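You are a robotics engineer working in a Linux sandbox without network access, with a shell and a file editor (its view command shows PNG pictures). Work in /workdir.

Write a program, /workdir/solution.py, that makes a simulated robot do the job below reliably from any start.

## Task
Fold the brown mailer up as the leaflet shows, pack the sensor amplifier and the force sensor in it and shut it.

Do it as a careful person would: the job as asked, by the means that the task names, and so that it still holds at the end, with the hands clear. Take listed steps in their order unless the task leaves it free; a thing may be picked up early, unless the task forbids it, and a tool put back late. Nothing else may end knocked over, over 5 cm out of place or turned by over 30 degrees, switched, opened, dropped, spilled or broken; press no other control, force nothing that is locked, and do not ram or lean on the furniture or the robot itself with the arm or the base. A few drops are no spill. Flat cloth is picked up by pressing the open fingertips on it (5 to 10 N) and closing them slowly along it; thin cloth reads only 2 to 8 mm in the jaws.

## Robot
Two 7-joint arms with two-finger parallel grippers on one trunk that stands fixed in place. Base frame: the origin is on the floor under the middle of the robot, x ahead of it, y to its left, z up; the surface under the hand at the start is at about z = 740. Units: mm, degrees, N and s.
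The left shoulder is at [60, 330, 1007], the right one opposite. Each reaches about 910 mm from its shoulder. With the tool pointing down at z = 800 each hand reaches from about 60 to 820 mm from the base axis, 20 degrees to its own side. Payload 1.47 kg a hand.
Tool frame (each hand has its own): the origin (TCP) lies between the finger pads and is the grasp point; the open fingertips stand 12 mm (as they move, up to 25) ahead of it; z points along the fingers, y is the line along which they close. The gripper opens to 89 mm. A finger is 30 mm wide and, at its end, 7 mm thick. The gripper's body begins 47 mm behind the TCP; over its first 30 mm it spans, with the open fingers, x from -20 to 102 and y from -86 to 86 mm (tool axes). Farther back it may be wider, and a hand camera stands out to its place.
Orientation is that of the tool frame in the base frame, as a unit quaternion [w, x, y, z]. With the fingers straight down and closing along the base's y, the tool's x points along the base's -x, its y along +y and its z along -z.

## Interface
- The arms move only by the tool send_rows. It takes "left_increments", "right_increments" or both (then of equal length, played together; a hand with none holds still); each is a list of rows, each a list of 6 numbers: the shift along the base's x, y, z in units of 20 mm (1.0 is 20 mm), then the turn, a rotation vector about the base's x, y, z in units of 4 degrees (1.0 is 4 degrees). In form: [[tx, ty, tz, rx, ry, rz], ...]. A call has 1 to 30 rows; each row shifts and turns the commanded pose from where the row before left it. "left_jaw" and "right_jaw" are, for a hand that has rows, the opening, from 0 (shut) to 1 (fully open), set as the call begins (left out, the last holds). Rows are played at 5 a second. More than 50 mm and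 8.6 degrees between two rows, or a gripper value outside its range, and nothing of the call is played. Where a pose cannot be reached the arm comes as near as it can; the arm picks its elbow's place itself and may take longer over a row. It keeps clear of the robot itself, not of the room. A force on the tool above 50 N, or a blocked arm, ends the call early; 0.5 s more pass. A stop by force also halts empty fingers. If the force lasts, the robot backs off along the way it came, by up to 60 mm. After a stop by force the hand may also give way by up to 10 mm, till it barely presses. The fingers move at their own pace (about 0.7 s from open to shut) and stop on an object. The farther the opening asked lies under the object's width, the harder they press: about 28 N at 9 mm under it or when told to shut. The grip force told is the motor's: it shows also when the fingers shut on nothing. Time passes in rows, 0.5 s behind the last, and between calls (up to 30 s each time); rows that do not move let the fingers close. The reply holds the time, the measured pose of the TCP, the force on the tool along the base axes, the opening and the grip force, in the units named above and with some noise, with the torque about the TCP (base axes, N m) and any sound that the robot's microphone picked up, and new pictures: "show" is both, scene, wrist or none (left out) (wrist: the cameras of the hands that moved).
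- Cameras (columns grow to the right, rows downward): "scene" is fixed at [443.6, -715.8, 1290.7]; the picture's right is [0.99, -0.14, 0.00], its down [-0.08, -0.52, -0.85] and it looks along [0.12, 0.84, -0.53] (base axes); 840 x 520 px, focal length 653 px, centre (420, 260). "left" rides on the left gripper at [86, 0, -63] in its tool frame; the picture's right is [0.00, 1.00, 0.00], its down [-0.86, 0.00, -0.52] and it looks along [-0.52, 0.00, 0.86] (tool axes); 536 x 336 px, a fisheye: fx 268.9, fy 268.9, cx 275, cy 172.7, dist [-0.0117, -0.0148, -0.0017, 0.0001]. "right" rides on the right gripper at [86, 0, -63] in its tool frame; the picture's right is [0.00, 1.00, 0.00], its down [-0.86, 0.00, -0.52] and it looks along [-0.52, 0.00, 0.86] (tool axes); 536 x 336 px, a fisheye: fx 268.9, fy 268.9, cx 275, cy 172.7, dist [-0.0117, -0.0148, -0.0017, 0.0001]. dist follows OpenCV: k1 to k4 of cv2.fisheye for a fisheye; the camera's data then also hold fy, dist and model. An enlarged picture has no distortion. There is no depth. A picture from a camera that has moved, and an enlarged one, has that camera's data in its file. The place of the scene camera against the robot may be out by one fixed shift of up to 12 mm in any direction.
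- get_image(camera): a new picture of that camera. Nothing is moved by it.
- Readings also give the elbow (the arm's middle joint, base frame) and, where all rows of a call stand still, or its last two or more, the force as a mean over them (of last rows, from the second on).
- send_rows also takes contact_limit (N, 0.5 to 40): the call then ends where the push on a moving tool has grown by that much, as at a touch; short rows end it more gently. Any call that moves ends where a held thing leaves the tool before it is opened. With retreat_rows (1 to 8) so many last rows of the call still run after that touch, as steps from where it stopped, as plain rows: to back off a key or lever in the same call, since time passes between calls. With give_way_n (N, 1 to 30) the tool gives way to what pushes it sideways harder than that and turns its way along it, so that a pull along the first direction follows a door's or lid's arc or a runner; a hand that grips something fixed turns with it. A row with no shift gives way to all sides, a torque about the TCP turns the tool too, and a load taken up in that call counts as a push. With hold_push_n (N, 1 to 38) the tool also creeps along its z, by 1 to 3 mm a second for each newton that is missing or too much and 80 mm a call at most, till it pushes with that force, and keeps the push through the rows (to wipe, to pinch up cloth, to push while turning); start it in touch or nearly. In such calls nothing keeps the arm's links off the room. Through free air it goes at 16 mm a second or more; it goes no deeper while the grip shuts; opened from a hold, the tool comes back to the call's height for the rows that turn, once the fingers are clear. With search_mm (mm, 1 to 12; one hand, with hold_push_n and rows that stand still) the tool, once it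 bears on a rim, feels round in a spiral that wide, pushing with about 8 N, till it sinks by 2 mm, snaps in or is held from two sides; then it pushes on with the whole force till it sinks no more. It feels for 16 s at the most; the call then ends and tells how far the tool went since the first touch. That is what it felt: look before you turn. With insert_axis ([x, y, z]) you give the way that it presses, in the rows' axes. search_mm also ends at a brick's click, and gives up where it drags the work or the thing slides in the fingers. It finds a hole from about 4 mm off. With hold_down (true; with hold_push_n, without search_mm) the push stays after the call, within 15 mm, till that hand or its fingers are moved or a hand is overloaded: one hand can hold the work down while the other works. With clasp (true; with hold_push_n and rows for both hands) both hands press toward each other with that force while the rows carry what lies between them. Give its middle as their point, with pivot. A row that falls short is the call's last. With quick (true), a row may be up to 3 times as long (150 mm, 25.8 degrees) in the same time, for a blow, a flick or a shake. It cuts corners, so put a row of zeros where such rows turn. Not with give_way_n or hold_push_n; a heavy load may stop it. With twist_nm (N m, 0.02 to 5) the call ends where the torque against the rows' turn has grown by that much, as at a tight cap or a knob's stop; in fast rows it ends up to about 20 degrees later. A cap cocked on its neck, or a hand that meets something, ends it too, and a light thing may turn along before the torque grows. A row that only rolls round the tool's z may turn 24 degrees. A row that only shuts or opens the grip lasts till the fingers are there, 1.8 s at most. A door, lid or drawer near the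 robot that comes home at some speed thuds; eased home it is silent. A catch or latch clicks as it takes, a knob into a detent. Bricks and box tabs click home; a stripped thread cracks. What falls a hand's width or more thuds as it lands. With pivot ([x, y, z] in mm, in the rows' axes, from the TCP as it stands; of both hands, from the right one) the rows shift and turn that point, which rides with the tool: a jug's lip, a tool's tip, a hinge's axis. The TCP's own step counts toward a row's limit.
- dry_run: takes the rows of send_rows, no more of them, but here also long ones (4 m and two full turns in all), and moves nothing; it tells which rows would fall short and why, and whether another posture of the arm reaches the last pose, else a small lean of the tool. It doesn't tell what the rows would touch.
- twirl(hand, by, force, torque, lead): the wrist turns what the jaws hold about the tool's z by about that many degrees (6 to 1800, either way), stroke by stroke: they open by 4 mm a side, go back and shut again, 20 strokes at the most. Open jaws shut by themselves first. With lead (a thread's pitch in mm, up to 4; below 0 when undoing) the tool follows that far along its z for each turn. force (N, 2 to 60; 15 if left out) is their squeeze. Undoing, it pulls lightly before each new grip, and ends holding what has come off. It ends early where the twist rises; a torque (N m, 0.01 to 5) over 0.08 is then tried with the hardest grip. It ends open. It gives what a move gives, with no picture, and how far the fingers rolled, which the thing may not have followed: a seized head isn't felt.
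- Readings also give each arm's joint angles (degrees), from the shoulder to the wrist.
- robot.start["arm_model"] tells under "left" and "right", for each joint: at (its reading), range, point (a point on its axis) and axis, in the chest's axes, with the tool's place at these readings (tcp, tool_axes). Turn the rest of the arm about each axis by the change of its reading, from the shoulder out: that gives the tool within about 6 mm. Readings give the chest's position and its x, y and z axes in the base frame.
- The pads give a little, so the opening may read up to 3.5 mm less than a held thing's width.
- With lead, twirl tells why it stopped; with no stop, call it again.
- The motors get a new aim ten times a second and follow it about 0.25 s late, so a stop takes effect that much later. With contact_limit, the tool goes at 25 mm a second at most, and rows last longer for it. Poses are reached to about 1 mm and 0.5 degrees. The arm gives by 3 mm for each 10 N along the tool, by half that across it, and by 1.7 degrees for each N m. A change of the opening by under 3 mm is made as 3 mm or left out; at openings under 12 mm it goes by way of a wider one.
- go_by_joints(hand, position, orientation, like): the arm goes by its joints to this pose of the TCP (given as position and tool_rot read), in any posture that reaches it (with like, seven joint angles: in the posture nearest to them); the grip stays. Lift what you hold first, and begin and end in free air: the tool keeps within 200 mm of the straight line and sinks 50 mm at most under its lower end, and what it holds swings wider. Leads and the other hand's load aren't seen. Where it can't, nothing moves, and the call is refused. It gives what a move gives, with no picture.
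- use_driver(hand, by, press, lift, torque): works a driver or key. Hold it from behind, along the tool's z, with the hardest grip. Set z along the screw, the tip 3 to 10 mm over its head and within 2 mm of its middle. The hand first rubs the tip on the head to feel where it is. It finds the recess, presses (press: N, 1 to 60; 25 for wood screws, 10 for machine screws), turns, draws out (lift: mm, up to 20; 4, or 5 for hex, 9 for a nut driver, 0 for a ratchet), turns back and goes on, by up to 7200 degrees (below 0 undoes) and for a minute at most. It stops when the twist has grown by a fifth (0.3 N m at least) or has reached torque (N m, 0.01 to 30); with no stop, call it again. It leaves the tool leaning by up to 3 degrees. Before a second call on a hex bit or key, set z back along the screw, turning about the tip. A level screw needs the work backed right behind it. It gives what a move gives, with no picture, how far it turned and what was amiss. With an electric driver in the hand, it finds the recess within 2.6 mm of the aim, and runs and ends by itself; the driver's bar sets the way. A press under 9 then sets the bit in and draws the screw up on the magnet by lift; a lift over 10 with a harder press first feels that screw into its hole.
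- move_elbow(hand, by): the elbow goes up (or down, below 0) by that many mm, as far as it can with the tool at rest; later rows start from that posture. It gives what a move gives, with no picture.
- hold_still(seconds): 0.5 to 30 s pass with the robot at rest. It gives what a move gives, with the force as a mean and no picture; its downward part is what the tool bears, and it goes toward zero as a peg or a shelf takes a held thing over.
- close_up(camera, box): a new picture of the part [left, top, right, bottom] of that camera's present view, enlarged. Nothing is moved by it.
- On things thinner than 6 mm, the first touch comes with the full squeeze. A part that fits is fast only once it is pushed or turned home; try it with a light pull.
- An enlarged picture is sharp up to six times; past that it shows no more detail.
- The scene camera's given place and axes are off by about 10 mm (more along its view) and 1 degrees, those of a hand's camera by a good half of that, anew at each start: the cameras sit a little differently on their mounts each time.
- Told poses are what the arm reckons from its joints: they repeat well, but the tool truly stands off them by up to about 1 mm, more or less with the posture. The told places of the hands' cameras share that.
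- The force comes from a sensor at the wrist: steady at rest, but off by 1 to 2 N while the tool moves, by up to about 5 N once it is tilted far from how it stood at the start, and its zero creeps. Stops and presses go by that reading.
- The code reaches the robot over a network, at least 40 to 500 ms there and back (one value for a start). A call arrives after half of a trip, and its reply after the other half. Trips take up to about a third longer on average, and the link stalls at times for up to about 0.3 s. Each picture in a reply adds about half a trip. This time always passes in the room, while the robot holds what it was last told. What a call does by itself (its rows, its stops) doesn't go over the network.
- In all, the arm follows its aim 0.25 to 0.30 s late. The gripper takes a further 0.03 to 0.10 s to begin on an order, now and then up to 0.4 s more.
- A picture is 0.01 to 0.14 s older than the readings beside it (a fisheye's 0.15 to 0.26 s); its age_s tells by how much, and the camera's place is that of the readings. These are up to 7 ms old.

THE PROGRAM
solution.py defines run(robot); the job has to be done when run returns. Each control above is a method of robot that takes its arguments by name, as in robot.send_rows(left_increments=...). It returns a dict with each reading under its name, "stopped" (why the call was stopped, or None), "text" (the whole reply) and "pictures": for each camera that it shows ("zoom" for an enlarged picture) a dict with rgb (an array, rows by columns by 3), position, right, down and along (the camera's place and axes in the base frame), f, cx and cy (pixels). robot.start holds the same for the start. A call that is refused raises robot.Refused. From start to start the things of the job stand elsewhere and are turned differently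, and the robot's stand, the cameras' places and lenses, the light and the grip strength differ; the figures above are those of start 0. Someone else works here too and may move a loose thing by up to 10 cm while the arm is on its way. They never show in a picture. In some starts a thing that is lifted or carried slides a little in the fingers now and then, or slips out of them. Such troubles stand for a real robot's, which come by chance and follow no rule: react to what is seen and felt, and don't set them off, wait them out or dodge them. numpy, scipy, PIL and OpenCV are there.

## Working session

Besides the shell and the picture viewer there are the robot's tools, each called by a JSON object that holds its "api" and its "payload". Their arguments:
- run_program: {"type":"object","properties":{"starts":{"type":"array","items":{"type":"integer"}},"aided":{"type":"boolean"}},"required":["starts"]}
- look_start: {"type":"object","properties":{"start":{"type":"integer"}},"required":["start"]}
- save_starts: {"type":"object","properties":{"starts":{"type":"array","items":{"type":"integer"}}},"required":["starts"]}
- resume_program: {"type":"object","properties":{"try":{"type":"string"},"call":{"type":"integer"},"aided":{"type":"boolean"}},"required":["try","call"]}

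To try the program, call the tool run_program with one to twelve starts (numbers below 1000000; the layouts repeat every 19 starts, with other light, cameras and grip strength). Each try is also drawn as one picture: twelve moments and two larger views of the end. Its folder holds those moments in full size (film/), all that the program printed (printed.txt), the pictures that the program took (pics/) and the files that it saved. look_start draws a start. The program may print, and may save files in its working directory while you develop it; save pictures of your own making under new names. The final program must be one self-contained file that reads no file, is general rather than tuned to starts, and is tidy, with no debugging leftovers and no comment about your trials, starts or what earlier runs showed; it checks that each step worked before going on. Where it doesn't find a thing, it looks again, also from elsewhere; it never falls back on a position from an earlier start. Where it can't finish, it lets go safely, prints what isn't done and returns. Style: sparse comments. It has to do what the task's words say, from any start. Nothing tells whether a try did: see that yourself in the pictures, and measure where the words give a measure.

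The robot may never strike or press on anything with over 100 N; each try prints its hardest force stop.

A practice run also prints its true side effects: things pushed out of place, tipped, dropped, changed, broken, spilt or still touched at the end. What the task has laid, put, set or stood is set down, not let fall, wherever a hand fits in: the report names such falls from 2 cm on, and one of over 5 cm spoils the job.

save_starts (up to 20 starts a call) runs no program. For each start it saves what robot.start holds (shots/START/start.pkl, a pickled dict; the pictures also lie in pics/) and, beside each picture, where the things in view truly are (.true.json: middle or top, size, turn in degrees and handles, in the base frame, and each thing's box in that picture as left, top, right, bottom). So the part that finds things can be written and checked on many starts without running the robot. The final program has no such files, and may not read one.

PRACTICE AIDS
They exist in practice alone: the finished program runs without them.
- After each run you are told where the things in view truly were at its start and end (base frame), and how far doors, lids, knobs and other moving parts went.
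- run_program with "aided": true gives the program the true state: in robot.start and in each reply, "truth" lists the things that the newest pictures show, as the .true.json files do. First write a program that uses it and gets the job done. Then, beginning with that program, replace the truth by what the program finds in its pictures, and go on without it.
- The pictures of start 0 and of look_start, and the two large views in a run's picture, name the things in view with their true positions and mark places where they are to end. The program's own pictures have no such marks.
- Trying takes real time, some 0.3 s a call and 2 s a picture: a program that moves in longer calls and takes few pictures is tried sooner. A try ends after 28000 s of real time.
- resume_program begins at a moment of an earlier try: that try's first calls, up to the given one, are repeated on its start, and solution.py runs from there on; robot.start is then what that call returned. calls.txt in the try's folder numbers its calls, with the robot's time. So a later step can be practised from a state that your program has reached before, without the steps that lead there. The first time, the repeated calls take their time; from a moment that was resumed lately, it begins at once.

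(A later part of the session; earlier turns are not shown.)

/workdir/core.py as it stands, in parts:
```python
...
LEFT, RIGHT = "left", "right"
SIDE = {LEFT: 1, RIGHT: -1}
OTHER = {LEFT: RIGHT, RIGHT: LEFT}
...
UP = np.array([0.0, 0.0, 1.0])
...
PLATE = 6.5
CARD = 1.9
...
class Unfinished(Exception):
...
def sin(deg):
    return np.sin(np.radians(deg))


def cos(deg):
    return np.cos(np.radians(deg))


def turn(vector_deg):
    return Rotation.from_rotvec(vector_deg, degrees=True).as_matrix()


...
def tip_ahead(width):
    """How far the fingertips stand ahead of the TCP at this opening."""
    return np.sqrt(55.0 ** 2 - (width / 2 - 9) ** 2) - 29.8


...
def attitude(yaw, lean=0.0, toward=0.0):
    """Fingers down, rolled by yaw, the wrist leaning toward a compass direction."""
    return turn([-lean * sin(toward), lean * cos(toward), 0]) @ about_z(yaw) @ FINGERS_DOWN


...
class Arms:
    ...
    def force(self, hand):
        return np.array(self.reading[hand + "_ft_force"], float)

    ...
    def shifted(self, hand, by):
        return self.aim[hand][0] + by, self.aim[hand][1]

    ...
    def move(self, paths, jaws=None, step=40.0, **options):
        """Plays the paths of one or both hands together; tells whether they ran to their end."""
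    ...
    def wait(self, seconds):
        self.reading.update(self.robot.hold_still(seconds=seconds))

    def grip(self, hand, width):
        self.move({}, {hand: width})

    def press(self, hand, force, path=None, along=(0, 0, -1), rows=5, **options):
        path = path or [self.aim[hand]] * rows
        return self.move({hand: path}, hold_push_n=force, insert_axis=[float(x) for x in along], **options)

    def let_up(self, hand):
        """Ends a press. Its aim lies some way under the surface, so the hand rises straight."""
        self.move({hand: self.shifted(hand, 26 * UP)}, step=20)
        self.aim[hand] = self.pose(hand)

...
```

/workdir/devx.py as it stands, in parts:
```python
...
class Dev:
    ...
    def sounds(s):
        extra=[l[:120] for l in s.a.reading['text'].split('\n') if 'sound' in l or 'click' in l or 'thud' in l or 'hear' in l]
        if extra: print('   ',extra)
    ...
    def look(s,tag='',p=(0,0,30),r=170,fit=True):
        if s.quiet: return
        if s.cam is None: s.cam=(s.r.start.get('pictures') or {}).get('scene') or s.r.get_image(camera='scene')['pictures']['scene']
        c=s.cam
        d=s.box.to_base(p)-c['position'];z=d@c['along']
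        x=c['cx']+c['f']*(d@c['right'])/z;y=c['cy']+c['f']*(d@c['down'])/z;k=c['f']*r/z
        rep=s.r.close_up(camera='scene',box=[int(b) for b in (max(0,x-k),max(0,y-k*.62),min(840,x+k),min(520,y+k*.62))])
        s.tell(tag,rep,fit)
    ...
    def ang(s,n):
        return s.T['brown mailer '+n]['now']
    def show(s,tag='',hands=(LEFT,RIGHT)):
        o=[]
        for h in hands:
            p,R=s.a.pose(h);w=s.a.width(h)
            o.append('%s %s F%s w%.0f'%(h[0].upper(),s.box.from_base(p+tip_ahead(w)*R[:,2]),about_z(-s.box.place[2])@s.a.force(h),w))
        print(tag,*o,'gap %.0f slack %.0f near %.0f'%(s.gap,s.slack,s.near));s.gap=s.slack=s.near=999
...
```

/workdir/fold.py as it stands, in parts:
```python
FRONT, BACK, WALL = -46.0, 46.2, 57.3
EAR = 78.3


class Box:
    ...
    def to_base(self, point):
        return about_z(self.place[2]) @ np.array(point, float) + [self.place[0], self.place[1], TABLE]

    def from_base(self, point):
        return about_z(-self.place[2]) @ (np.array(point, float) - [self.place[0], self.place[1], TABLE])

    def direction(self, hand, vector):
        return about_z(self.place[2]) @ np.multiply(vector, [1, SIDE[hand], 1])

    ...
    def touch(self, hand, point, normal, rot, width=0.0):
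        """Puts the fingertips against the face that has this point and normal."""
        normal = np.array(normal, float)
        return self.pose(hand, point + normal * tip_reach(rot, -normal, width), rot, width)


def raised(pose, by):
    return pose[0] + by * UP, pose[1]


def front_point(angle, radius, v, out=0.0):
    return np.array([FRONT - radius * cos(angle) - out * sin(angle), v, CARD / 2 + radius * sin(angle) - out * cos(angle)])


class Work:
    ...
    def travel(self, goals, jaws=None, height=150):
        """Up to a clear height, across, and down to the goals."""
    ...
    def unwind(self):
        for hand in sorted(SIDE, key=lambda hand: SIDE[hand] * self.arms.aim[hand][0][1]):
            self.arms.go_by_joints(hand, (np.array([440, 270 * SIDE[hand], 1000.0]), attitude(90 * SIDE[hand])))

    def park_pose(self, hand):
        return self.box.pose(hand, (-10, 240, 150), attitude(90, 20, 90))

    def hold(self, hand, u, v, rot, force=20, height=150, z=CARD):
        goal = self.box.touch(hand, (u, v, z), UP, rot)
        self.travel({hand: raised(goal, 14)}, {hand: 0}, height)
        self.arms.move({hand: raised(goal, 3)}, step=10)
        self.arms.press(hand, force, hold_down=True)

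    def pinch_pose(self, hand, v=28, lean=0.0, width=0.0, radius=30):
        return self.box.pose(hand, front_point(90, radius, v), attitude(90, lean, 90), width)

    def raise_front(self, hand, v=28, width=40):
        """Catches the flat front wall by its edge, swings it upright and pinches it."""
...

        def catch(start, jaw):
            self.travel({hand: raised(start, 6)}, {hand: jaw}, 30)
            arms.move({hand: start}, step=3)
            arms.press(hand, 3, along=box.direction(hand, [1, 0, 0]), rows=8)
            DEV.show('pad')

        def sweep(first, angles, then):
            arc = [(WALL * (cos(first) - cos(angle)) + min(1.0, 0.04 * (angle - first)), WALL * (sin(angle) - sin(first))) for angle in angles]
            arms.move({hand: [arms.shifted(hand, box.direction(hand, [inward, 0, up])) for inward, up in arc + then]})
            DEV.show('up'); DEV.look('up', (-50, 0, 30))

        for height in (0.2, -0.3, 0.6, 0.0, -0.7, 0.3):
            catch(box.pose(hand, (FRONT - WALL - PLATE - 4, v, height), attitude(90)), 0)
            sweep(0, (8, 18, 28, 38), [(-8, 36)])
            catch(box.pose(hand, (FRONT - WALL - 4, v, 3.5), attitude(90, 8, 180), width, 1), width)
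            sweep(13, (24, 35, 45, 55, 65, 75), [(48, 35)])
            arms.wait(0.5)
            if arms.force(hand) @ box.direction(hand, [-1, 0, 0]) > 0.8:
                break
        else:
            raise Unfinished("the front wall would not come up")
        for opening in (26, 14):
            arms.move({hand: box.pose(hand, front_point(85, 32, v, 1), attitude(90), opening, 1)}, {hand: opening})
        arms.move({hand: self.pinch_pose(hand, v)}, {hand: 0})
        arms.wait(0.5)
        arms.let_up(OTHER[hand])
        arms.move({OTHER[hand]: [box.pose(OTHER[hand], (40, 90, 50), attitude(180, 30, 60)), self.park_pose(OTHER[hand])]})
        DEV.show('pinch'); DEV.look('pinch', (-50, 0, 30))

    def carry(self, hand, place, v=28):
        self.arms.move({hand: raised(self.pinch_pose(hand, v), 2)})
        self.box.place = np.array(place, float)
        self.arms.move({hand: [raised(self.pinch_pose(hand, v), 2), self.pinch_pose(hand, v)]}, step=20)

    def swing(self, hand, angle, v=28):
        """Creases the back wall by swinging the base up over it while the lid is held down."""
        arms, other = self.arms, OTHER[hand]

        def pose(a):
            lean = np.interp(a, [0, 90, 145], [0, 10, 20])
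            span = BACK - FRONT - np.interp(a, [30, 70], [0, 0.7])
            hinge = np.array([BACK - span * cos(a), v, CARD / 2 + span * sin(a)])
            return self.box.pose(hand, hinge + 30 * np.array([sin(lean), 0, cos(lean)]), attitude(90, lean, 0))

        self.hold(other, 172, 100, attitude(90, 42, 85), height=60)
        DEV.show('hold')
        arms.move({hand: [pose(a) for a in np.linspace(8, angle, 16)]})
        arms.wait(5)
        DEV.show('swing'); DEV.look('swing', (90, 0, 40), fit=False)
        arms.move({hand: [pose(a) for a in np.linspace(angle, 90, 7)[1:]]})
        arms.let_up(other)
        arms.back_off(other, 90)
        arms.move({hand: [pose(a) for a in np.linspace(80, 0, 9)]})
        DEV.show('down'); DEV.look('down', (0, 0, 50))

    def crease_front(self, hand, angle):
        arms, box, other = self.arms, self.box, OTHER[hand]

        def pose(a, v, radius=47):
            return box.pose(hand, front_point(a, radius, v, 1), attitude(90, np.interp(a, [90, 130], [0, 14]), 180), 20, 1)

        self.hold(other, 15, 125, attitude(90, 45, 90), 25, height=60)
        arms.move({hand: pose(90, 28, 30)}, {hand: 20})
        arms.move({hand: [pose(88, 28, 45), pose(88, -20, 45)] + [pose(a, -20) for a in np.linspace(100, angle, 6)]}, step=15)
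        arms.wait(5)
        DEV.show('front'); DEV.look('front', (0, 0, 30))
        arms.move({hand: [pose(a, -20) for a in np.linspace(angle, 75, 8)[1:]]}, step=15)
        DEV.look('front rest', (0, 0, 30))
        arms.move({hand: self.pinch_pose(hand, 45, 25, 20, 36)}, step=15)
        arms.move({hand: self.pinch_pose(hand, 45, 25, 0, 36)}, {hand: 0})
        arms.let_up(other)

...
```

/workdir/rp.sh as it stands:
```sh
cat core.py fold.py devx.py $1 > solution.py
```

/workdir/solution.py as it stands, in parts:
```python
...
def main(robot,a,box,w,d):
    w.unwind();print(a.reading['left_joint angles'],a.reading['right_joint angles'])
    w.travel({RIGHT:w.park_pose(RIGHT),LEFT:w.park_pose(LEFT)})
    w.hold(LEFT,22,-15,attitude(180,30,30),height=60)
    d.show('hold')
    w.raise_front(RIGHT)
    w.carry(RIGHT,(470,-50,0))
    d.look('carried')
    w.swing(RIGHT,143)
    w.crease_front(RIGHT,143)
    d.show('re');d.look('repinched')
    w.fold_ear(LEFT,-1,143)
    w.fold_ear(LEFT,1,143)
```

View /workdir/v/a.png

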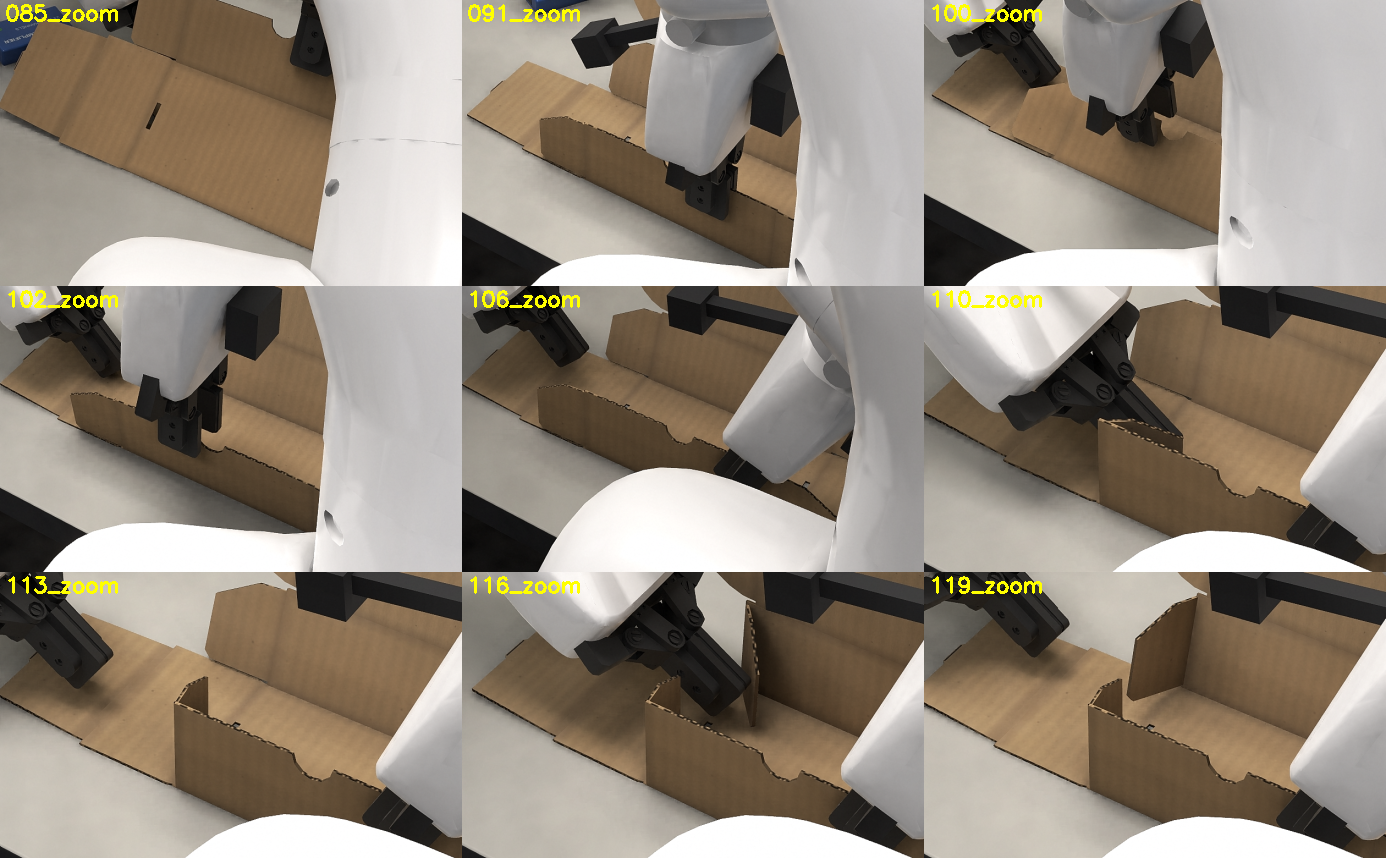

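```bash
cd /workdir
python3 - <<'EOF'
s=open('fold.py').read()
s=s.replace('''        self.arms.press(hand, force, hold_down=True)
''','''        self.arms.press(hand, force, rows=4)
        # The arm gives sideways as it presses; take that pull off the card.
        eased = self.arms.shifted(hand, self.arms.force(hand) * [0.3, 0.3, 0])
        self.arms.press(hand, force, [eased] * 3, hold_down=True)
''')
s=s.replace("sweep(0, (8, 18, 28, 38), [(-8, 36)])","sweep(0, (10, 22, 34, 44), [])\n            arms.move({hand: arms.shifted(hand, box.direction(hand, [-25, 0, 0]))}); DEV.look('rest', (-50, 0, 30))")
s=s.replace("catch(box.pose(hand, (FRONT - WALL - PLATE - 4, v, height), attitude(90)), 0)","catch(box.pose(hand, (FRONT - WALL - 4, v, height + 0.3), attitude(90, 3, 180), width, 1), width)")
s=s.replace('''        for opening in (26, 14):
            arms.move({hand: box.pose(hand, front_point(85, 32, v, 1), attitude(90), opening, 1)}, {hand: opening})
        arms.move({hand: self.pinch_pose(hand, v)}, {hand: 0})
        arms.wait(0.5)
''','''        arms.move({hand: box.pose(hand, front_point(85, 32, v, 1), attitude(90), 26, 1)}, {hand: 26})
        arms.move({hand: self.pinch_pose(hand, v)}, {hand: 14})
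        arms.grip(hand, 0)
''')
i=s.index("        arms.move({hand: self.pinch_pose(hand, 45, 25, 20, 36)}")
s=s[:i]+'''        arms.move({hand: self.side_pinch(hand)}, step=15)
        arms.grip(hand, 0)
        arms.let_up(other)

    def side_pinch(self, hand):
        return self.pinch_pose(hand, 40, 25, radius=36)

    def swap_pinch(self, hand):
        """Hands the front wall over to this hand."""
        arms, other = self.arms, OTHER[hand]
        arms.grip(other, 22)
        arms.move({other: [raised(arms.aim[other], 45), self.box.pose(other, (-46, 160, 110), attitude(90, 30, 90))]})
        self.travel({hand: raised(self.side_pinch(hand), 45)}, {hand: 30}, 100)
        arms.move({hand: self.side_pinch(hand)}, step=20)
        arms.grip(hand, 0)

    def fold_ear(self, hand, end, angle):
        """Over-folds the front (end=-1) or the back (end=1) ear so that it stays along the side."""
        rot = attitude(0, 48, 90)
        hinge = np.array([FRONT if end < 0 else BACK + 1.5, EAR, 14])

        def pose(a, gap=0.0):
            along, normal = np.array([-end * sin(a), cos(a), 0]), np.array([end * cos(a), sin(a), 0])
            radius = np.interp(a, [0, 60, 90, 145], [27, 22, 29, 34])
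            return self.box.touch(hand, hinge + radius * along + (CARD / 2 + gap) * normal, normal, rot)

        self.travel({hand: self.box.pose(hand, (end * 76, 135, 24), rot)}, {hand: 0}, 24)
        self.arms.move({hand: [pose(0, 12)] + [pose(a) for a in np.linspace(0, angle, 11)]})
        self.arms.wait(2)
        DEV.show('ear'); DEV.look('ear', (0, 60 * SIDE[hand], 30), 120, fit=False)
        self.arms.move({hand: [pose(a) for a in np.linspace(angle, 70, 5)[1:]] + [self.box.pose(hand, (end * 10, 135, 24), rot)]})
        DEV.look('ear rest', (0, 60 * SIDE[hand], 30), 120, fit=False)

    def roll_side(self, hand):
        """Raises the side wall, rolls its inner half over the ears and presses the tab into its slot."""
        arms, box, other = self.arms, self.box, OTHER[hand]
        steep = attitude(0, 48, 90)

        def chain(outer, inner, radius=36):
            top = np.array([0, SIDE_HINGE + OUTER * cos(outer) + TOP * cos((outer + inner) / 2), OUTER * sin(outer) + TOP * sin((outer + inner) / 2)])
            return top + radius * np.array([0, cos(inner), sin(inner)]), np.array([0, sin(inner), -cos(inner)])

        def fork(point, lean, width):
            return box.pose(hand, point, attitude(0, lean, 90), width, -1)

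        upright = self.side_pinch(other)
        pivot, tilt = box.to_base([0, -SIDE[hand] * SIDE_HINGE, 0]), turn(box.direction(hand, [12 * SIDE[hand], 0, 0]))
        self.travel({hand: box.pose(hand, (0, 225, 12), steep)}, {hand: 0}, 60)
        arms.move({other: (pivot + tilt @ (upright[0] - pivot), tilt @ upright[1])}, step=15)
        arms.move({hand: box.pose(hand, (0, 180, 12), steep)}, step=20)
        DEV.look('under', (0, 120 * SIDE[hand], 30), fit=False)
        arms.move({other: upright}, step=15)
        arms.move({hand: [box.touch(hand, *chain(outer, 1.8 * outer), steep) for outer in (20, 30, 40, 50)]})
        DEV.show('half'); DEV.look('half', (0, 100 * SIDE[hand], 50), fit=False)

        def lead(outer, inner, lean, width):
            point, normal = chain(outer, inner)
            return fork(point + normal + [0, PLATE * abs(normal[1]), 0], lean, width)

        arms.move({hand: lead(50, 90, 45, 28)}, {hand: 28})
        arms.move({hand: lead(50, 90, 45, 56)}, {hand: 56})
        arms.move({hand: [lead(62, 112, 42, 56), lead(74, 135, 38, 56), lead(84, 158, 32, 56), fork((0, 38, 61), 25, 56)]}, step=20)
        DEV.show('over'); DEV.look('over', (0, 70 * SIDE[hand], 50), 120, fit=False)
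        for v, z, lean, width in ((39, 50, 20, 47), (44, 37, 12, 40), (56, 26, 5, 27), (67, 22, 0, 16)):
            arms.move({hand: fork((0, v, z), lean, width)}, {hand: width}, step=10)
            DEV.show('in'); DEV.look('in', (0, 70 * SIDE[hand], 40), 120, fit=False)
        arms.move({hand: box.pose(hand, (0, 78.2, 20), attitude(0))}, {hand: 0})
        arms.wait(0.5)
        DEV.sounds(); DEV.show('shut'); DEV.look('shut', (0, 70 * SIDE[hand], 40), 120, fit=False)
        arms.grip(hand, 24)
        arms.move({hand: raised(arms.aim[hand], 60)})
        DEV.look('open', (0, 70 * SIDE[hand], 40), 120, fit=False)


'''
s=s.replace("EAR = 78.3\n","EAR, SIDE_HINGE, OUTER, TOP = 78.3, 80.6, 58.2, 4.8\n")
open('fold.py','w').write(s)
EOF
cat > e6.py <<'EOF'
def main(robot,a,box,w,d):
    w.unwind()
    w.travel({RIGHT:w.park_pose(RIGHT),LEFT:w.park_pose(LEFT)})
    w.hold(LEFT,25,-15,attitude(180,35,30),height=60)
    d.show('hold');d.look('hold')
    w.raise_front(RIGHT)
    w.carry(RIGHT,(470,-50,0))
    d.look('carried')
    w.swing(RIGHT,152)
    w.crease_front(RIGHT,145)
    d.show('re');d.look('repinched')
    w.fold_ear(LEFT,1,146)
    w.fold_ear(LEFT,-1,146)
    w.swap_pinch(LEFT)
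    d.show('swap');d.look('swap')
    w.fold_ear(RIGHT,1,146)
    w.fold_ear(RIGHT,-1,146)
    w.roll_side(RIGHT)
EOF
sh rp.sh e6.py && python3 mock.py 11 | sed 's/F\[[^]]*\]//g' | cut -c1-150
```

```text
hold L [ 24.7 -15.   13.3]  w0 R [ -10.  -244.1  161.4]  w89 gap 999 slack 35 near 440
pad L [ 24.7 -15.   13.3]  w0 R [-87.3 -28.    1.5]  w40 gap 52 slack 269 near 389
up L [ 24.7 -15.   13.3]  w0 R [-70.2 -28.   41.4]  w40 gap 38 slack 289 near 390
pad L [ 24.7 -15.   13.3]  w0 R [-87.5 -28.    6.3]  w40 gap 60 slack 309 near 365
up L [ 24.7 -15.   13.3]  w0 R [-39.5 -28.   41.3]  w40 gap 20 slack 284 near 369
pinch L [-10. 240. 150.]  w0 R [-46.  -28.   30.9]  w0 gap 17 slack 36 near 445
hold L [171.7 100.   14.3]  w0 R [-46.  -28.   30.9]  w0 gap 999 slack 107 near 424
swing L [171.7 100.   14.3]  w0 R [137.2 -28.   72.1]  w0 gap 6 slack 18 near 430
down L [176.9 160.  107.2]  w0 R [-46.  -28.   30.9]  w0 gap 16 slack 28 near 424
front L [ 14.7 125.   14.6]  w0 R [ 1.6 20.  31.1]  w20 gap 15 slack 110 near 400
re L [ 14.7 125.   40.6]  w0 R [-46.  -40.   36.9]  w0 gap 18 slack 237 near 400
ear L [15.9 58.7 14. ]  w0 R [-46.  -40.   36.9]  w0 gap 94 slack 217 near 484
ear L [-14.2  58.7  14. ]  w0 R [-46.  -40.   36.9]  w0 gap 86 slack 262 near 394
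swap L [-46.   40.   36.9]  w0 R [ -46.  -159.6  109.4]  w22 gap 96 slack 283 near 424
ear L [-46.   40.   36.9]  w0 R [ 15.9 -58.7  14. ]  w0 gap 94 slack 223 near 424
ear L [-46.   40.   36.9]  w0 R [-14.2 -58.7  14. ]  w0 gap 86 slack 272 near 394
half L [-46.   40.   36.9]  w0 R [  -0.  -124.    85.1]  w0 gap 96 slack 274 near 424
over L [-46.   40.   36.9]  w0 R [ -0.  -63.4  49.2]  w56 gap 26 slack 292 near 470
in L [-46.   40.   36.9]  w0 R [ -0.  -61.1  42. ]  w47 gap 33 slack 286 near 470
in L [-46.   40.   36.9]  w0 R [ -0.  -63.6  32.8]  w40 gap 24 slack 275 near 470
in L [-46.   40.   36.9]  w0 R [ -0.  -69.4  24.8]  w27 gap 16 slack 264 near 470
in L [-46.   40.   36.9]  w0 R [ -0. -75.  22.]  w16 gap 9 slack 257 near 470
shut L [-46.   40.   36.9]  w0 R [ -0.  -78.2  20. ]  w0 gap 13 slack 258 near 470
72 calls 361 rows
```

```bash
cd /workdir && sed -i 's/v=28/v=40/g; s/pose(90, 28, 30)/pose(90, 40, 30)/; s/pose(88, 28, 45)/pose(88, 40, 45)/; s/self.pinch_pose(hand, 40, 25, radius=36)/self.pinch_pose(hand, 38, 34, radius=36)/' fold.py && sed -i 's/w.hold(LEFT,25,-15,/w.hold(LEFT,25,-25,/' e6.py && sh rp.sh e6.py && python3 mock.py 11 | sed 's/ L \[.*gap/ /' | tr '\n' ';'
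```

```text
hold  999 slack 31 near 440;pad  52 slack 269 near 389;up  39 slack 296 near 390;pad  61 slack 316 near 365;up  22 slack 291 near 369;pinch  17 slack 31 near 444;hold  999 slack 107 near 424;swing  18 slack 23 near 430;down  24 slack 32 near 424;front  15 slack 110 near 400;re  18 slack 237 near 400;ear  94 slack 217 near 484;ear  85 slack 262 near 394;swap  95 slack 293 near 424;ear  94 slack 223 near 424;ear  85 slack 272 near 394;half  95 slack 274 near 424;over  40 slack 292 near 470;in  45 slack 286 near 470;in  44 slack 275 near 470;in  34 slack 264 near 470;in  28 slack 257 near 470;shut  31 slack 258 near 470;72 calls 360 rows;
```

{"api": "run_program", "payload": {"starts": [11], "aided": true}}

```text
start 11: the program ran to its end; ended at 76 s after 49 calls; force stops 0; side effects: mailer front is still touched; mailer left dust is still touched; picture: runs/020_start11/film.png
truly, at the start (base frame, mm): brown mailer middle [491.0, -58.0, 741.0], turned -91.0 degrees; sensor amplifier middle [613.0, 186.0, 748.0], turned 150.0 degrees; brown mailer inside top [495.0, -58.0, 742.0], turned -91.0 degrees; force sensor middle [622.0, -273.0, 749.0], turned -30.0 degrees; brown mailer right inner wall middle [488.0, -230.0, 741.0], turned to -0.0 degrees (shut 90.0, open 0.0); brown mailer right wall top middle [489.0, -199.0, 741.0], turned to -0.0 degrees (shut 90.0, open 0.0); brown mailer right back ear middle [563.0, -158.0, 741.0], turned to 0.0 degrees (shut 90.0, open 0.0); holder base middle [578.0, 550.0, 806.0], turned -90.0 degrees; brown mailer right lid wing middle [639.0, -154.0, 741.0], turned to 0.0 degrees (shut 90.0, open 0.0); brown mailer right outer wall middle [489.0, -168.0, 741.0], turned to -0.0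 degrees (shut 90.0, open 0.0); brown mailer right front ear middle [416.0, -155.0, 741.0], turned to -0.0 degrees (shut 90.0, open 0.0); brown mailer back wall middle [566.0, -59.0, 741.0], turned to -0.0 degrees (shut 90.0, open 0.0); brown mailer lid middle [640.0, -61.0, 741.0], turned to -0.0 degrees (shut 90.0, open 0.0); brown mailer tuck flap middle [711.0, -62.0, 741.0], turned to -0.0 degrees (shut 90.0, open 0.0); red bridge middle [528.0, 380.0, 745.0], turned -75.0 degrees; brown mailer front wall middle [416.0, -57.0, 741.0], turned to 0.0 degrees (shut 90.0, open 0.0)
truly, at the end (base frame, mm): brown mailer middle [559.0, -50.0, 770.0], turned -89.0 degrees; sensor amplifier middle [613.0, 186.0, 748.0], turned 150.0 degrees; brown mailer inside top [556.0, -50.0, 767.0], turned -89.0 degrees; force sensor middle [622.0, -273.0, 749.0], turned -30.0 degrees; brown mailer left lid wing middle [620.0, 45.0, 741.0], turned to -0.4 degrees (shut 90.0, open 0.0); brown mailer front wall middle [609.0, -49.0, 819.0], turned to -42.0 degrees (shut 90.0, open 0.0); brown mailer left front ear middle [607.0, 49.0, 817.0], turned to 0.0 degrees (shut 90.0, open 0.0); brown mailer right front ear middle [610.0, -147.0, 817.0], turned to 0.0 degrees (shut 90.0, open 0.0); brown mailer left outer wall middle [557.0, 60.0, 771.0], turned to -3.0 degrees (shut 90.0, open 0.0); brown mailer left wall top middle [556.0, 91.0, 773.0], turned to -0.0 degrees (shut 90.0, open 0.0); brown mailer left inner wall middle [554.0, 122.0, 774.0], turned to -0.0 degrees (shut 90.0, open 0.0); brown mailer left back ear middle [544.0, 48.0, 744.0], turned to -3.5 degrees (shut 90.0, open 0.0); brown mailer lid middle [621.0, -49.0, 741.0], turned to 6.0 degrees (shut 90.0, open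 0.0); brown mailer right lid wing middle [623.0, -143.0, 741.0], turned to 0.1 degrees (shut 90.0, open 0.0); brown mailer right outer wall middle [560.0, -160.0, 771.0], turned to -3.1 degrees (shut 90.0, open 0.0); brown mailer tuck flap middle [692.0, -48.0, 741.0], turned to 0.6 degrees (shut 90.0, open 0.0)
truly, parts that move: brown mailer right inner wall turns from 90 (shut) to 0 (open) degrees: -0 at the start, -0 to -0 on the way, -0 at the end; brown mailer right wall top turns from 90 (shut) to 0 (open) degrees: -0 at the start, -0 to -0 on the way, -0 at the end; brown mailer right back ear turns from 90 (shut) to 0 (open) degrees: 0 at the start, 0 to 0.1 on the way, 0.1 at the end; brown mailer right lid wing turns from 90 (shut) to 0 (open) degrees: 0 at the start, 0 to 0.1 on the way, 0.1 at the end; brown mailer right outer wall turns from 90 (shut) to 0 (open) degrees: -0 at the start, -3.7 to 0.1 on the way, -3.1 at the end; brown mailer right front ear turns from 90 (shut) to 0 (open) degrees: -0 at the start, -0 to -0 on the way, 0 at the end; brown mailer back wall turns from 90 (shut) to 0 (open) degrees: -0 at the start, -0 to 1 on the way, 0.4 at the end; brown mailer lid turns from 90 (shut) to 0 (open) degrees: -0 at the start, -0.7 to 6.2 on the way, 6 at the end
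hold L [ 26.8 -26.2   9.1] F[-2.   2.  19.1] w0 R [ -10.4 -243.8  162.4] F[ 0.4 -0.1 -0.3] w89 gap 999 slack 30 near 441
hold |  | d [ 1.1 -0.9 -0.1] 
pad L [ 25.9 -25.3   9.1] F[-1.6  1.6 18.8] w0 R [-82.5 -40.    1.9] F[-3.2 -0.3  1.9] w40 gap 57 slack 269 near 390
up L [ 26.  -25.4   9.1] F[-1.7  1.6 18.7] w0 R [-62.7 -40.   42.4] F[0.1 0.3 0.4] w40 gap 33 slack 292 near 397
up |  | d [ 0.6 -0.4  0.1] 
rest |  | d [0. 0. 0.] 
pad L [ 25.6 -25.1   9. ] F[-2.7  2.3 20.6] w0 R [-76.3 -39.8   5.9] F[-0.   0.1  0.4] w40 gap 54 slack 311 near 367
up L [ 25.6 -25.1   9. ] F[-2.8  2.1 20.9] w0 R [-28.8 -40.7  40.6] F[0.2 0.3 0.6] w40 gap 18 slack 281 near 382
up |  | d [ 0.2 -0.2  0.1] 
pad L [ 25.5 -25.1   9. ] F[-2.   1.8 20.2] w0 R [-83.5 -39.8   1.5] F[-2.4  0.7  1. ] w40 gap 18 slack 281 near 390
up L [ 26.2 -24.9   8.9] F[ 0.2  0.8 19.1] w0 R [-64.6 -39.7  41. ] F[0.1 0.1 0.3] w40 gap 33 slack 292 near 396
up | front 9 | d [-0.  -0.2  0. ] 
rest | front 9 | d [0. 0. 0.] 
pad L [ 26.2 -24.8   8.9] F[ 0.3  0.6 19.1] w0 R [-81.5 -40.2   5.3] F[-3.5  1.1  1.2] w40 gap 55 slack 312 near 367
up L [ 26.5 -24.8   8.8] F[-0.3  1.  19.6] w0 R [-31.9 -39.9  41.2] F[-1.9 -0.   1.3] w40 gap 20 slack 285 near 378
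up | front 81 | d [ 0.8 -0.2  0.7] 
pinch L [ -9.9 239.5 150.1] F[-0.1 -0.2 -0.3] w0 R [-45.2 -40.3  32.4] F[ 0.2 -0.1  0.7] w2 gap 19 slack 29 near 448
pinch | front 90 | d [ 1.2 -0.   0.1] 
carried | front 90 | d [0.8 0.6 0.2] 
hold L [173.9  99.7  11.3] F[-2.5  1.8 19.1] w0 R [-46.3 -39.9  31.9] F[0.9 1.  3.8] w2 gap 999 slack 106 near 424
   !! move ['right'] astray [array([ 2.1, -0.2,  9. ])] []
[[19.9, 52.8, 1.4, 56.9, 5.6, 88.8, -70.7]]
failed | Lbe -3 Louter -3 Router -3 front -42 lid 6 | d [109.7   0.1   0.6] tilt 151
UNFINISHED move
```

```bash
cd /workdir && cat > e7.py <<'EOF'
def main(robot,a,box,w,d):
    w.unwind()
    w.travel({RIGHT:w.park_pose(RIGHT),LEFT:w.park_pose(LEFT)})
    w.hold(LEFT,25,-25,attitude(180,35,30),30,height=60)
    d.look('hold');hand=RIGHT
    import io,contextlib
    def angle():
        with contextlib.redirect_stdout(io.StringIO()): d.look('',(-50,0,30),100)
        return d.ang('front wall')
    for rep in range(3):
      for name,width,lean,push,extra,angles in (('A',40,3,3,0,(10,20)),('B',40,3,3,1.5,(10,20)),('C',40,3,6,0,(10,20)),('D',40,3,6,1.5,(10,20)),('E',40,3,4,.7,(20,)),('F',0,0,6,1,(10,20)),('G',70,1.7,5,1,(10,20)),('H',40,3,4,1,(5,10,15,20))):
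        finger=int(width>0)
        start = box.pose(hand, (FRONT - WALL - 3-(6.5 if not finger else 0), 40, 0.2+.3*finger), attitude(90, lean, 180), width, finger)
        w.travel({hand: raised(start, 6)}, {hand: width}, 10)
        a.move({hand: start}, step=3)
        a.press(hand, push, along=box.direction(hand, [1, 0, 0]),rows=8)
        f1=a.force(hand);p1=a.pose(hand)[0];z=box.from_base(p1)[2]-tip_ahead(width)-width/2*sin(lean)
        a.move({hand: [a.shifted(hand, box.direction(hand, [WALL*(1-cos(t))+extra*t/20, 0, WALL*sin(t)])) for t in angles]})
        f2=a.force(hand);p2=a.pose(hand)[0];b0=box.place.copy()
        up=angle()
        a.move({hand:a.shifted(hand,box.direction(hand,[-12,0,0]))})
        print(name,'z %.1f'%z,f1[[0,2]],f2[[0,2]],(p2-p1)[[0,2]],'up %.1f'%up,'shift %.1f'%(box.place-b0)[0],'rest %.1f'%angle() if up>5 else '')
      a.let_up(LEFT);w.hold(LEFT,25,-25,attitude(180,35,30),30,height=20);angle()
EOF
sh rp.sh e7.py && python3 mock.py 11 | tail -1
```

```text
140 calls 467 rows
```

{"api": "run_program", "payload": {"starts": [11], "aided": true}}

```text
start 11: the program ran to its end; ended at 238 s after 197 calls; force stops 0; side effects: mailer is still touched; picture: runs/021_start11/film.png
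truly, at the start (base frame, mm): brown mailer middle [491.0, -58.0, 741.0], turned -91.0 degrees; sensor amplifier middle [613.0, 186.0, 748.0], turned 150.0 degrees; brown mailer inside top [495.0, -58.0, 742.0], turned -91.0 degrees; force sensor middle [622.0, -273.0, 749.0], turned -30.0 degrees; brown mailer right inner wall middle [488.0, -230.0, 741.0], turned to -0.0 degrees (shut 90.0, open 0.0); brown mailer right wall top middle [489.0, -199.0, 741.0], turned to -0.0 degrees (shut 90.0, open 0.0); brown mailer right back ear middle [563.0, -158.0, 741.0], turned to 0.0 degrees (shut 90.0, open 0.0); holder base middle [578.0, 550.0, 806.0], turned -90.0 degrees; brown mailer right lid wing middle [639.0, -154.0, 741.0], turned to 0.0 degrees (shut 90.0, open 0.0); brown mailer right outer wall middle [489.0, -168.0, 741.0], turned to -0.0 degrees (shut 90.0, open 0.0); brown mailer right front ear middle [416.0, -155.0, 741.0], turned to -0.0 degrees (shut 90.0, open 0.0); brown mailer back wall middle [566.0, -59.0, 741.0], turned to -0.0 degrees (shut 90.0, open 0.0); brown mailer lid middle [640.0, -61.0, 741.0], turned to -0.0 degrees (shut 90.0, open 0.0); brown mailer tuck flap middle [711.0, -62.0, 741.0], turned to -0.0 degrees (shut 90.0, open 0.0); red bridge middle [528.0, 380.0, 745.0], turned -75.0 degrees; brown mailer front wall middle [416.0, -57.0, 741.0], turned to 0.0 degrees (shut 90.0, open 0.0)
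truly, at the end (base frame, mm): brown mailer middle [493.0, -60.0, 741.0], turned -90.0 degrees; sensor amplifier middle [613.0, 186.0, 748.0], turned 150.0 degrees; brown mailer inside top [497.0, -60.0, 742.0], turned -90.0 degrees; force sensor middle [622.0, -273.0, 749.0], turned -30.0 degrees; brown mailer back wall middle [568.0, -60.0, 741.0], turned to 0.1 degrees (shut 90.0, open 0.0); brown mailer front wall middle [419.0, -61.0, 746.0], turned to 10.2 degrees (shut 90.0, open 0.0); brown mailer right front ear middle [421.0, -159.0, 746.0], turned to -0.1 degrees (shut 90.0, open 0.0); brown mailer right back ear middle [567.0, -158.0, 741.0], turned to 0.1 degrees (shut 90.0, open 0.0); brown mailer right outer wall middle [494.0, -170.0, 741.0], turned to 0.1 degrees (shut 90.0, open 0.0); brown mailer lid middle [642.0, -60.0, 741.0], turned to -0.0 degrees (shut 90.0, open 0.0); brown mailer left back ear middle [566.0, 38.0, 741.0], turned to 0.1 degrees (shut 90.0, open 0.0); brown mailer right wall top middle [494.0, -202.0, 741.0], turned to -0.0 degrees (shut 90.0, open 0.0); brown mailer right lid wing middle [643.0, -154.0, 741.0], turned to 0.1 degrees (shut 90.0, open 0.0); brown mailer left outer wall middle [493.0, 50.0, 741.0], turned to 0.1 degrees (shut 90.0, open 0.0); brown mailer left front ear middle [420.0, 38.0, 746.0], turned to -0.1 degrees (shut 90.0, open 0.0); brown mailer right inner wall middle [494.0, -232.0, 741.0], turned to -0.0 degrees (shut 90.0, open 0.0)
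truly, parts that move: brown mailer right inner wall turns from 90 (shut) to 0 (open) degrees: -0 at the start, -0 to -0 on the way, -0 at the end; brown mailer right wall top turns from 90 (shut) to 0 (open) degrees: -0 at the start, -0 to -0 on the way, -0 at the end; brown mailer right back ear turns from 90 (shut) to 0 (open) degrees: 0 at the start, 0 to 0.1 on the way, 0.1 at the end; brown mailer right lid wing turns from 90 (shut) to 0 (open) degrees: 0 at the start, 0 to 0.1 on the way, 0.1 at the end; brown mailer right outer wall turns from 90 (shut) to 0 (open) degrees: -0 at the start, -0 to 0.1 on the way, 0.1 at the end; brown mailer right front ear turns from 90 (shut) to 0 (open) degrees: -0 at the start, -0.1 to -0 on the way, -0.1 at the end; brown mailer back wall turns from 90 (shut) to 0 (open) degrees: -0 at the start, -0 to 2.4 on the way, 0.1 at the end; brown mailer lid turns from 90 (shut) to 0 (open) degrees: -0 at the start, -0.2 to -0 on the way, -0 at the end
hold |  | d [ 1.7 -1.5 -0. ] 
A z 0.1 [-2.5  0.8] [0.  0.2] [ 4.2 19.4] up -0.0 shift 0.4 
B z -0.1 [-3.3  1.9] [-5.  -0.1] [ 3.8 18.6] up 18.4 shift 0.6 rest 2.6
C z 0.2 [-5.1  1.3] [-5.  0.] [ 3.8 19.1] up 21.4 shift 0.2 rest 4.7
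D z 0.1 [-5.8  3.3] [-5.3  0.5] [ 3.7 18.1] up 21.7 shift -0.0 rest 6.2
E z 0.8 [-3.7  1.6] [-4.1  0.1] [ 4.4 18.4] up 23.9 shift 0.8 rest 7.1
F z -0.2 [-5.9  3.1] [-4.7  0.1] [ 5.2 19. ] up 23.2 shift 0.2 rest 7.4
G z -0.2 [-4.8  0.7] [-3.7  0.1] [ 5.4 19.8] up 26.8 shift -0.0 rest 8.8
H z 0.8 [-3.7  1.7] [-3.3  0. ] [ 4.9 18.8] up 24.6 shift -0.0 rest 8.9
A z 0.1 [-3.1  3.3] [-2.5 -0.1] [ 3.7 19.3] up 19.4 shift -0.0 rest 9.5
B z 0.8 [-3.   1.9] [-2.7 -0.1] [ 4.1 19.2] up 21.5 shift 0.2 rest 9.4
C z 0.8 [-6.3  4.2] [-3.5  0.4] [ 3.4 18.1] up 20.8 shift 0.8 rest 9.4
D z 0.2 [-6.   3.8] [-6.   1.5] [ 4.2 18.1] up 22.4 shift 0.2 rest 9.5
E z 1.0 [-3.8  2.9] [-2.9  0.3] [ 3.9 18.7] up 22.3 shift 0.0 rest 9.4
F z -0.2 [-5.9  3.3] [-3.1  0.1] [ 4.9 19.4] up 22.0 shift 0.6 rest 9.5
G z 0.2 [-5.   1.1] [-3.7  0.5] [ 5.2 18.9] up 25.7 shift 0.2 rest 9.9
H z 0.4 [-4.1  3.1] [-3.6  0.4] [ 4.  19.1] up 22.5 shift 0.0 rest 9.7
A z 1.1 [-3.   3.2] [-2.7  0.4] [ 3.8 18.6] up 19.1 shift 0.8 rest 9.9
B z 0.5 [-3.   2.3] [-4.2  0.6] [ 4.7 18. ] up 22.1 shift 0.0 rest 9.8
C z 0.9 [-5.5  4.3] [-4.3  0.9] [ 3.4 17.6] up 22.4 shift 1.0 rest 10.0
D z 0.2 [-5.1  4.1] [-6.   1.3] [ 4.4 18.7] up 22.3 shift 0.0 rest 10.0
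E z 0.8 [-3.8  3. ] [-3.   0.6] [ 4.  18.2] up 22.0 shift 0.2 rest 9.8
F z -0.5 [-5.8  3.3] [-3.9  0.6] [ 5.2 18.9] up 21.6 shift 0.0 rest 9.9
G z 0.2 [-5.3  1. ] [-3.6  0.5] [ 5.3 19.4] up 25.8 shift 0.6 rest 10.2
H z 1.0 [-4.6  4.8] [-3.9  0.6] [ 3.7 17.4] up 24.0 shift 0.0 rest 10.2
```

```bash
cd /workdir
python3 - <<'EOF'
s=open('fold.py').read()
i=s.index('        def catch(');j=s.index('        else:\n            raise Unfinished("the front')
s=s[:i]+'''        def catch(height, first, angles, then=()):
            start = box.pose(hand, (FRONT - WALL - 4, v, height), attitude(90, 3, 180), width, 1)
            self.travel({hand: raised(start, 6)}, {hand: width}, 20)
            arms.move({hand: start}, step=3)
            arms.press(hand, 5, along=inward, rows=8)
            arc = [(WALL * (cos(first) - cos(angle)) + min(1.3, 0.07 * (angle - first)), WALL * (sin(angle) - sin(first))) for angle in angles]
            arms.move({hand: [arms.shifted(hand, along * inward + up * UP) for along, up in arc + list(then)]})
            arms.wait(1.5)
            DEV.show('up'); DEV.look('up', (-50, 0, 30))
            return arms.force(hand) @ inward < -0.9

        inward = box.direction(hand, [1, 0, 0])
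        for height in (0.5, 0.2, 0.8, 0.0, 0.5, -0.4, 1.1, 0.3):
            caught = catch(height, 0, (11, 23))
            arms.move({hand: arms.shifted(hand, -12 * inward)})
            if caught and catch(height + 0.3, 5, (16, 28, 40, 52, 64, 76), [(50, 42)]):
                break
'''+s[j:]
open('fold.py','w').write(s)
EOF
sed -i 's/w.swing(RIGHT,152)/w.swing(RIGHT,144)/; s/attitude(180,35,30),height=60/attitude(180,35,30),28,height=60/' e6.py; sed -i 's/        arms.wait(5)/        arms.wait(10)/' fold.py; sh rp.sh e6.py && python3 mock.py 11 | tail -1
```

```text
72 calls 358 rows
```

{"api": "run_program", "payload": {"starts": [11], "aided": true}}

```text
start 11: the program ran to its end; ended at 218 s after 128 calls; force stops 0; side effects: mailer front is still touched; mailer right dust is still touched; mailer right side is still touched; mailer right inner is still touched; picture: runs/022_start11/film.png
truly, at the start (base frame, mm): brown mailer middle [491.0, -58.0, 741.0], turned -91.0 degrees; sensor amplifier middle [613.0, 186.0, 748.0], turned 150.0 degrees; brown mailer inside top [495.0, -58.0, 742.0], turned -91.0 degrees; force sensor middle [622.0, -273.0, 749.0], turned -30.0 degrees; brown mailer right inner wall middle [488.0, -230.0, 741.0], turned to -0.0 degrees (shut 90.0, open 0.0); brown mailer right wall top middle [489.0, -199.0, 741.0], turned to -0.0 degrees (shut 90.0, open 0.0); brown mailer right back ear middle [563.0, -158.0, 741.0], turned to 0.0 degrees (shut 90.0, open 0.0); holder base middle [578.0, 550.0, 806.0], turned -90.0 degrees; brown mailer right lid wing middle [639.0, -154.0, 741.0], turned to 0.0 degrees (shut 90.0, open 0.0); brown mailer right outer wall middle [489.0, -168.0, 741.0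], turned to -0.0 degrees (shut 90.0, open 0.0); brown mailer right front ear middle [416.0, -155.0, 741.0], turned to -0.0 degrees (shut 90.0, open 0.0); brown mailer back wall middle [566.0, -59.0, 741.0], turned to -0.0 degrees (shut 90.0, open 0.0); brown mailer lid middle [640.0, -61.0, 741.0], turned to -0.0 degrees (shut 90.0, open 0.0); brown mailer tuck flap middle [711.0, -62.0, 741.0], turned to -0.0 degrees (shut 90.0, open 0.0); red bridge middle [528.0, 380.0, 745.0], turned -75.0 degrees; brown mailer front wall middle [416.0, -57.0, 741.0], turned to 0.0 degrees (shut 90.0, open 0.0)
truly, at the end (base frame, mm): brown mailer middle [472.0, -48.0, 741.0], turned -90.0 degrees; sensor amplifier middle [613.0, 186.0, 748.0], turned 150.0 degrees; force sensor middle [622.0, -273.0, 749.0], turned -30.0 degrees; brown mailer right wall top middle [472.0, -127.0, 799.0], turned to 93.5 degrees (shut 90.0, open 0.0); brown mailer right inner wall middle [472.0, -118.0, 771.0], turned to 72.9 degrees (shut 90.0, open 0.0); brown mailer right outer wall middle [472.0, -129.0, 770.0], turned to 89.2 degrees (shut 90.0, open 0.0); brown mailer right front ear middle [445.0, -127.0, 768.0], turned to 89.3 degrees (shut 90.0, open 0.0); brown mailer right back ear middle [512.0, -127.0, 774.0], turned to 89.0 degrees (shut 90.0, open 0.0); brown mailer left front ear middle [445.0, 33.0, 768.0], turned to 81.6 degrees (shut 90.0, open 0.0); brown mailer front wall middle [426.0, -48.0, 770.0], turned to 89.6 degrees (shut 90.0, open 0.0); brown mailer right lid wing middle [537.0, -127.0, 843.0], turned to 71.8 degrees (shut 90.0, open 0.0); brown mailer left outer wall middle [472.0, 62.0, 741.0], turned to 0.7 degrees (shut 90.0, open 0.0); brown mailer left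 back ear middle [512.0, 34.0, 774.0], turned to 79.6 degrees (shut 90.0, open 0.0); brown mailer back wall middle [530.0, -48.0, 767.0], turned to 64.8 degrees (shut 90.0, open 0.0); brown mailer left wall top middle [471.0, 93.0, 742.0], turned to 1.0 degrees (shut 90.0, open 0.0); brown mailer lid middle [556.0, -48.0, 836.0], turned to 7.8 degrees (shut 90.0, open 0.0)
truly, parts that move: brown mailer right inner wall turns from 90 (shut) to 0 (open) degrees: -0 at the start, -0 to 72.9 on the way, 72.9 at the end; brown mailer right wall top turns from 90 (shut) to 0 (open) degrees: -0 at the start, -0 to 103 on the way, 93.5 at the end; brown mailer right back ear turns from 90 (shut) to 0 (open) degrees: 0 at the start, 0 to 141.5 on the way, 89 at the end; brown mailer right lid wing turns from 90 (shut) to 0 (open) degrees: 0 at the start, 0 to 93.7 on the way, 71.8 at the end; brown mailer right outer wall turns from 90 (shut) to 0 (open) degrees: -0 at the start, -1.7 to 90 on the way, 89.2 at the end; brown mailer right front ear turns from 90 (shut) to 0 (open) degrees: -0 at the start, -4.2 to 144.2 on the way, 89.3 at the end; brown mailer back wall turns from 90 (shut) to 0 (open) degrees: -0 at the start, -0 to 89.3 on the way, 64.8 at the end; brown mailer lid turns from 90 (shut) to 0 (open) degrees: -0 at the start, -1.3 to 7.8 on the way, 7.8 at the end
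be 80 Lfe 82 Lwing 39 back 75 front 90 | d [ 0.6  0.4 -0. ] 
swap L [-46.1  38.2  36. ] F[-0.2  0.1 -0.2] w2 R [ -46.3 -159.3  109.7] F[ 0.8 -0.1 -0.3] w22 gap 95 slack 293 near 424
swap | Lbe 80 Lfe 82 Lwing 39 back 74 front 90 | d [-0.2  0.7 -0.2] 
ear L [-45.7  37.4  36.1] F[ 0.7  0.7 -0.1] w2 R [ 15.5 -58.3  14.1] F[ 0.9 -1.  -0.4] w0 gap 93 slack 222 near 426
ear | Lbe 80 Lfe 82 Lwing 39 Rbe 142 Rwing 94 back 82 front 90 | d [0.2 0.5 0.2] 
ear rest | Lbe 80 Lfe 82 Lwing 39 Rbe 80 Rwing 50 back 80 front 90 | d [ 0.  -0.1  0. ] 
ear L [-46.   37.3  36.1] F[-0.5 -0.  -0.2] w2 R [-13.5 -58.7  14.3] F[ 2.4 -0.3 -0.6] w0 gap 84 slack 271 near 395
ear | Lbe 80 Lfe 82 Lwing 39 Rbe 80 Rfe 144 Rwing 50 back 80 front 90 | d [-0.8 -0.1 -0.1] 
ear rest | Lbe 80 Lfe 82 Lwing 39 Rbe 80 Rfe 81 Rwing 50 back 80 front 90 | d [ 0.  -0.1  0. ] 
under | Lbe 80 Lfe 82 Louter 11 Lwing 39 back 79 front 90 | d [0.2 3.9 0.1] tilt 12
half L [-45.7  38.4  36.7] F[-0.3  0.2 -0.1] w2 R [   0.  -124.6   85.5] F[ 1.9 -0.4 -0.9] w0 gap 94 slack 273 near 425
half | Lbe 80 Lfe 82 Rbe 81 Rfe 87 Rinner 7 Router 60 Rtop 8 Rwing 50 back 78 front 90 | d [ 0.2  1.1 -0.1] 
over L [-45.5  38.2  36.6] F[ 0.4  0.4 -0.5] w2 R [ -0.2 -63.1  49.8] F[ 0.8 -0.2  0.4] w56 gap 40 slack 291 near 471
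over | Lbe 80 Lfe 82 Rbe 89 Rfe 89 Rinner 10 Router 89 Rtop 79 Rwing 62 back 70 front 90 | d [ 0.8  0.9 -0.1] 
in L [-45.6  38.1  36.5] F[ 0.4 -0.3 -0.6] w2 R [  0.5 -61.   41.4] F[0.7 0.1 0.4] w47 gap 46 slack 285 near 471
in | Lbe 80 Lfe 82 Rbe 89 Rfe 89 Rinner 11 Router 89 Rtop 95 Rwing 62 back 70 front 90 | d [ 0.8  0.9 -0.1] 
in L [-45.8  38.   36.4] F[-0.2 -0.3 -0.8] w2 R [ -0.2 -63.7  32.5] F[0.8 0.3 0.9] w40 gap 44 slack 274 near 471
in | Lbe 80 Lfe 82 Rbe 89 Rfe 89 Rinner 29 Router 89 Rtop 96 Rwing 60 back 70 front 90 | d [0.  0.9 0. ] 
in L [-45.4  38.   36.6] F[ 0.6 -0.8 -0.8] w2 R [  0.3 -69.   26.3] F[0.5 0.4 4.1] w26 gap 35 slack 263 near 471
in | Lbe 80 Lfe 82 Rbe 89 Rfe 89 Rinner 46 Router 90 Rtop 102 Rwing 68 back 66 front 90 | d [1.  0.9 0. ] 
in L [-45.6  37.7  36.3] F[ 0.6 -1.5 -1.6] w2 R [  0.8 -73.1  24.5] F[-0.   1.7  5.6] w16 gap 29 slack 255 near 471
in | Lbe 80 Lfe 82 Rbe 89 Rfe 89 Rinner 59 Router 90 Rtop 103 Rwing 75 back 64 front 90 | d [1.  0.9 0. ] 
   !! move ['right'] astray [array([0.6, 3.5, 5. ])] []
[[-42.2, 42.3, 71.2, 127.2, -54.5, 50.7, -116.0]]
failed | Lbe 80 Lfe 82 Rbe 89 Rfe 89 Rinner 73 Router 89 Rtop 94 Rwing 72 back 65 front 90 | d [1.  0.9 0. ] 
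UNFINISHED move
```

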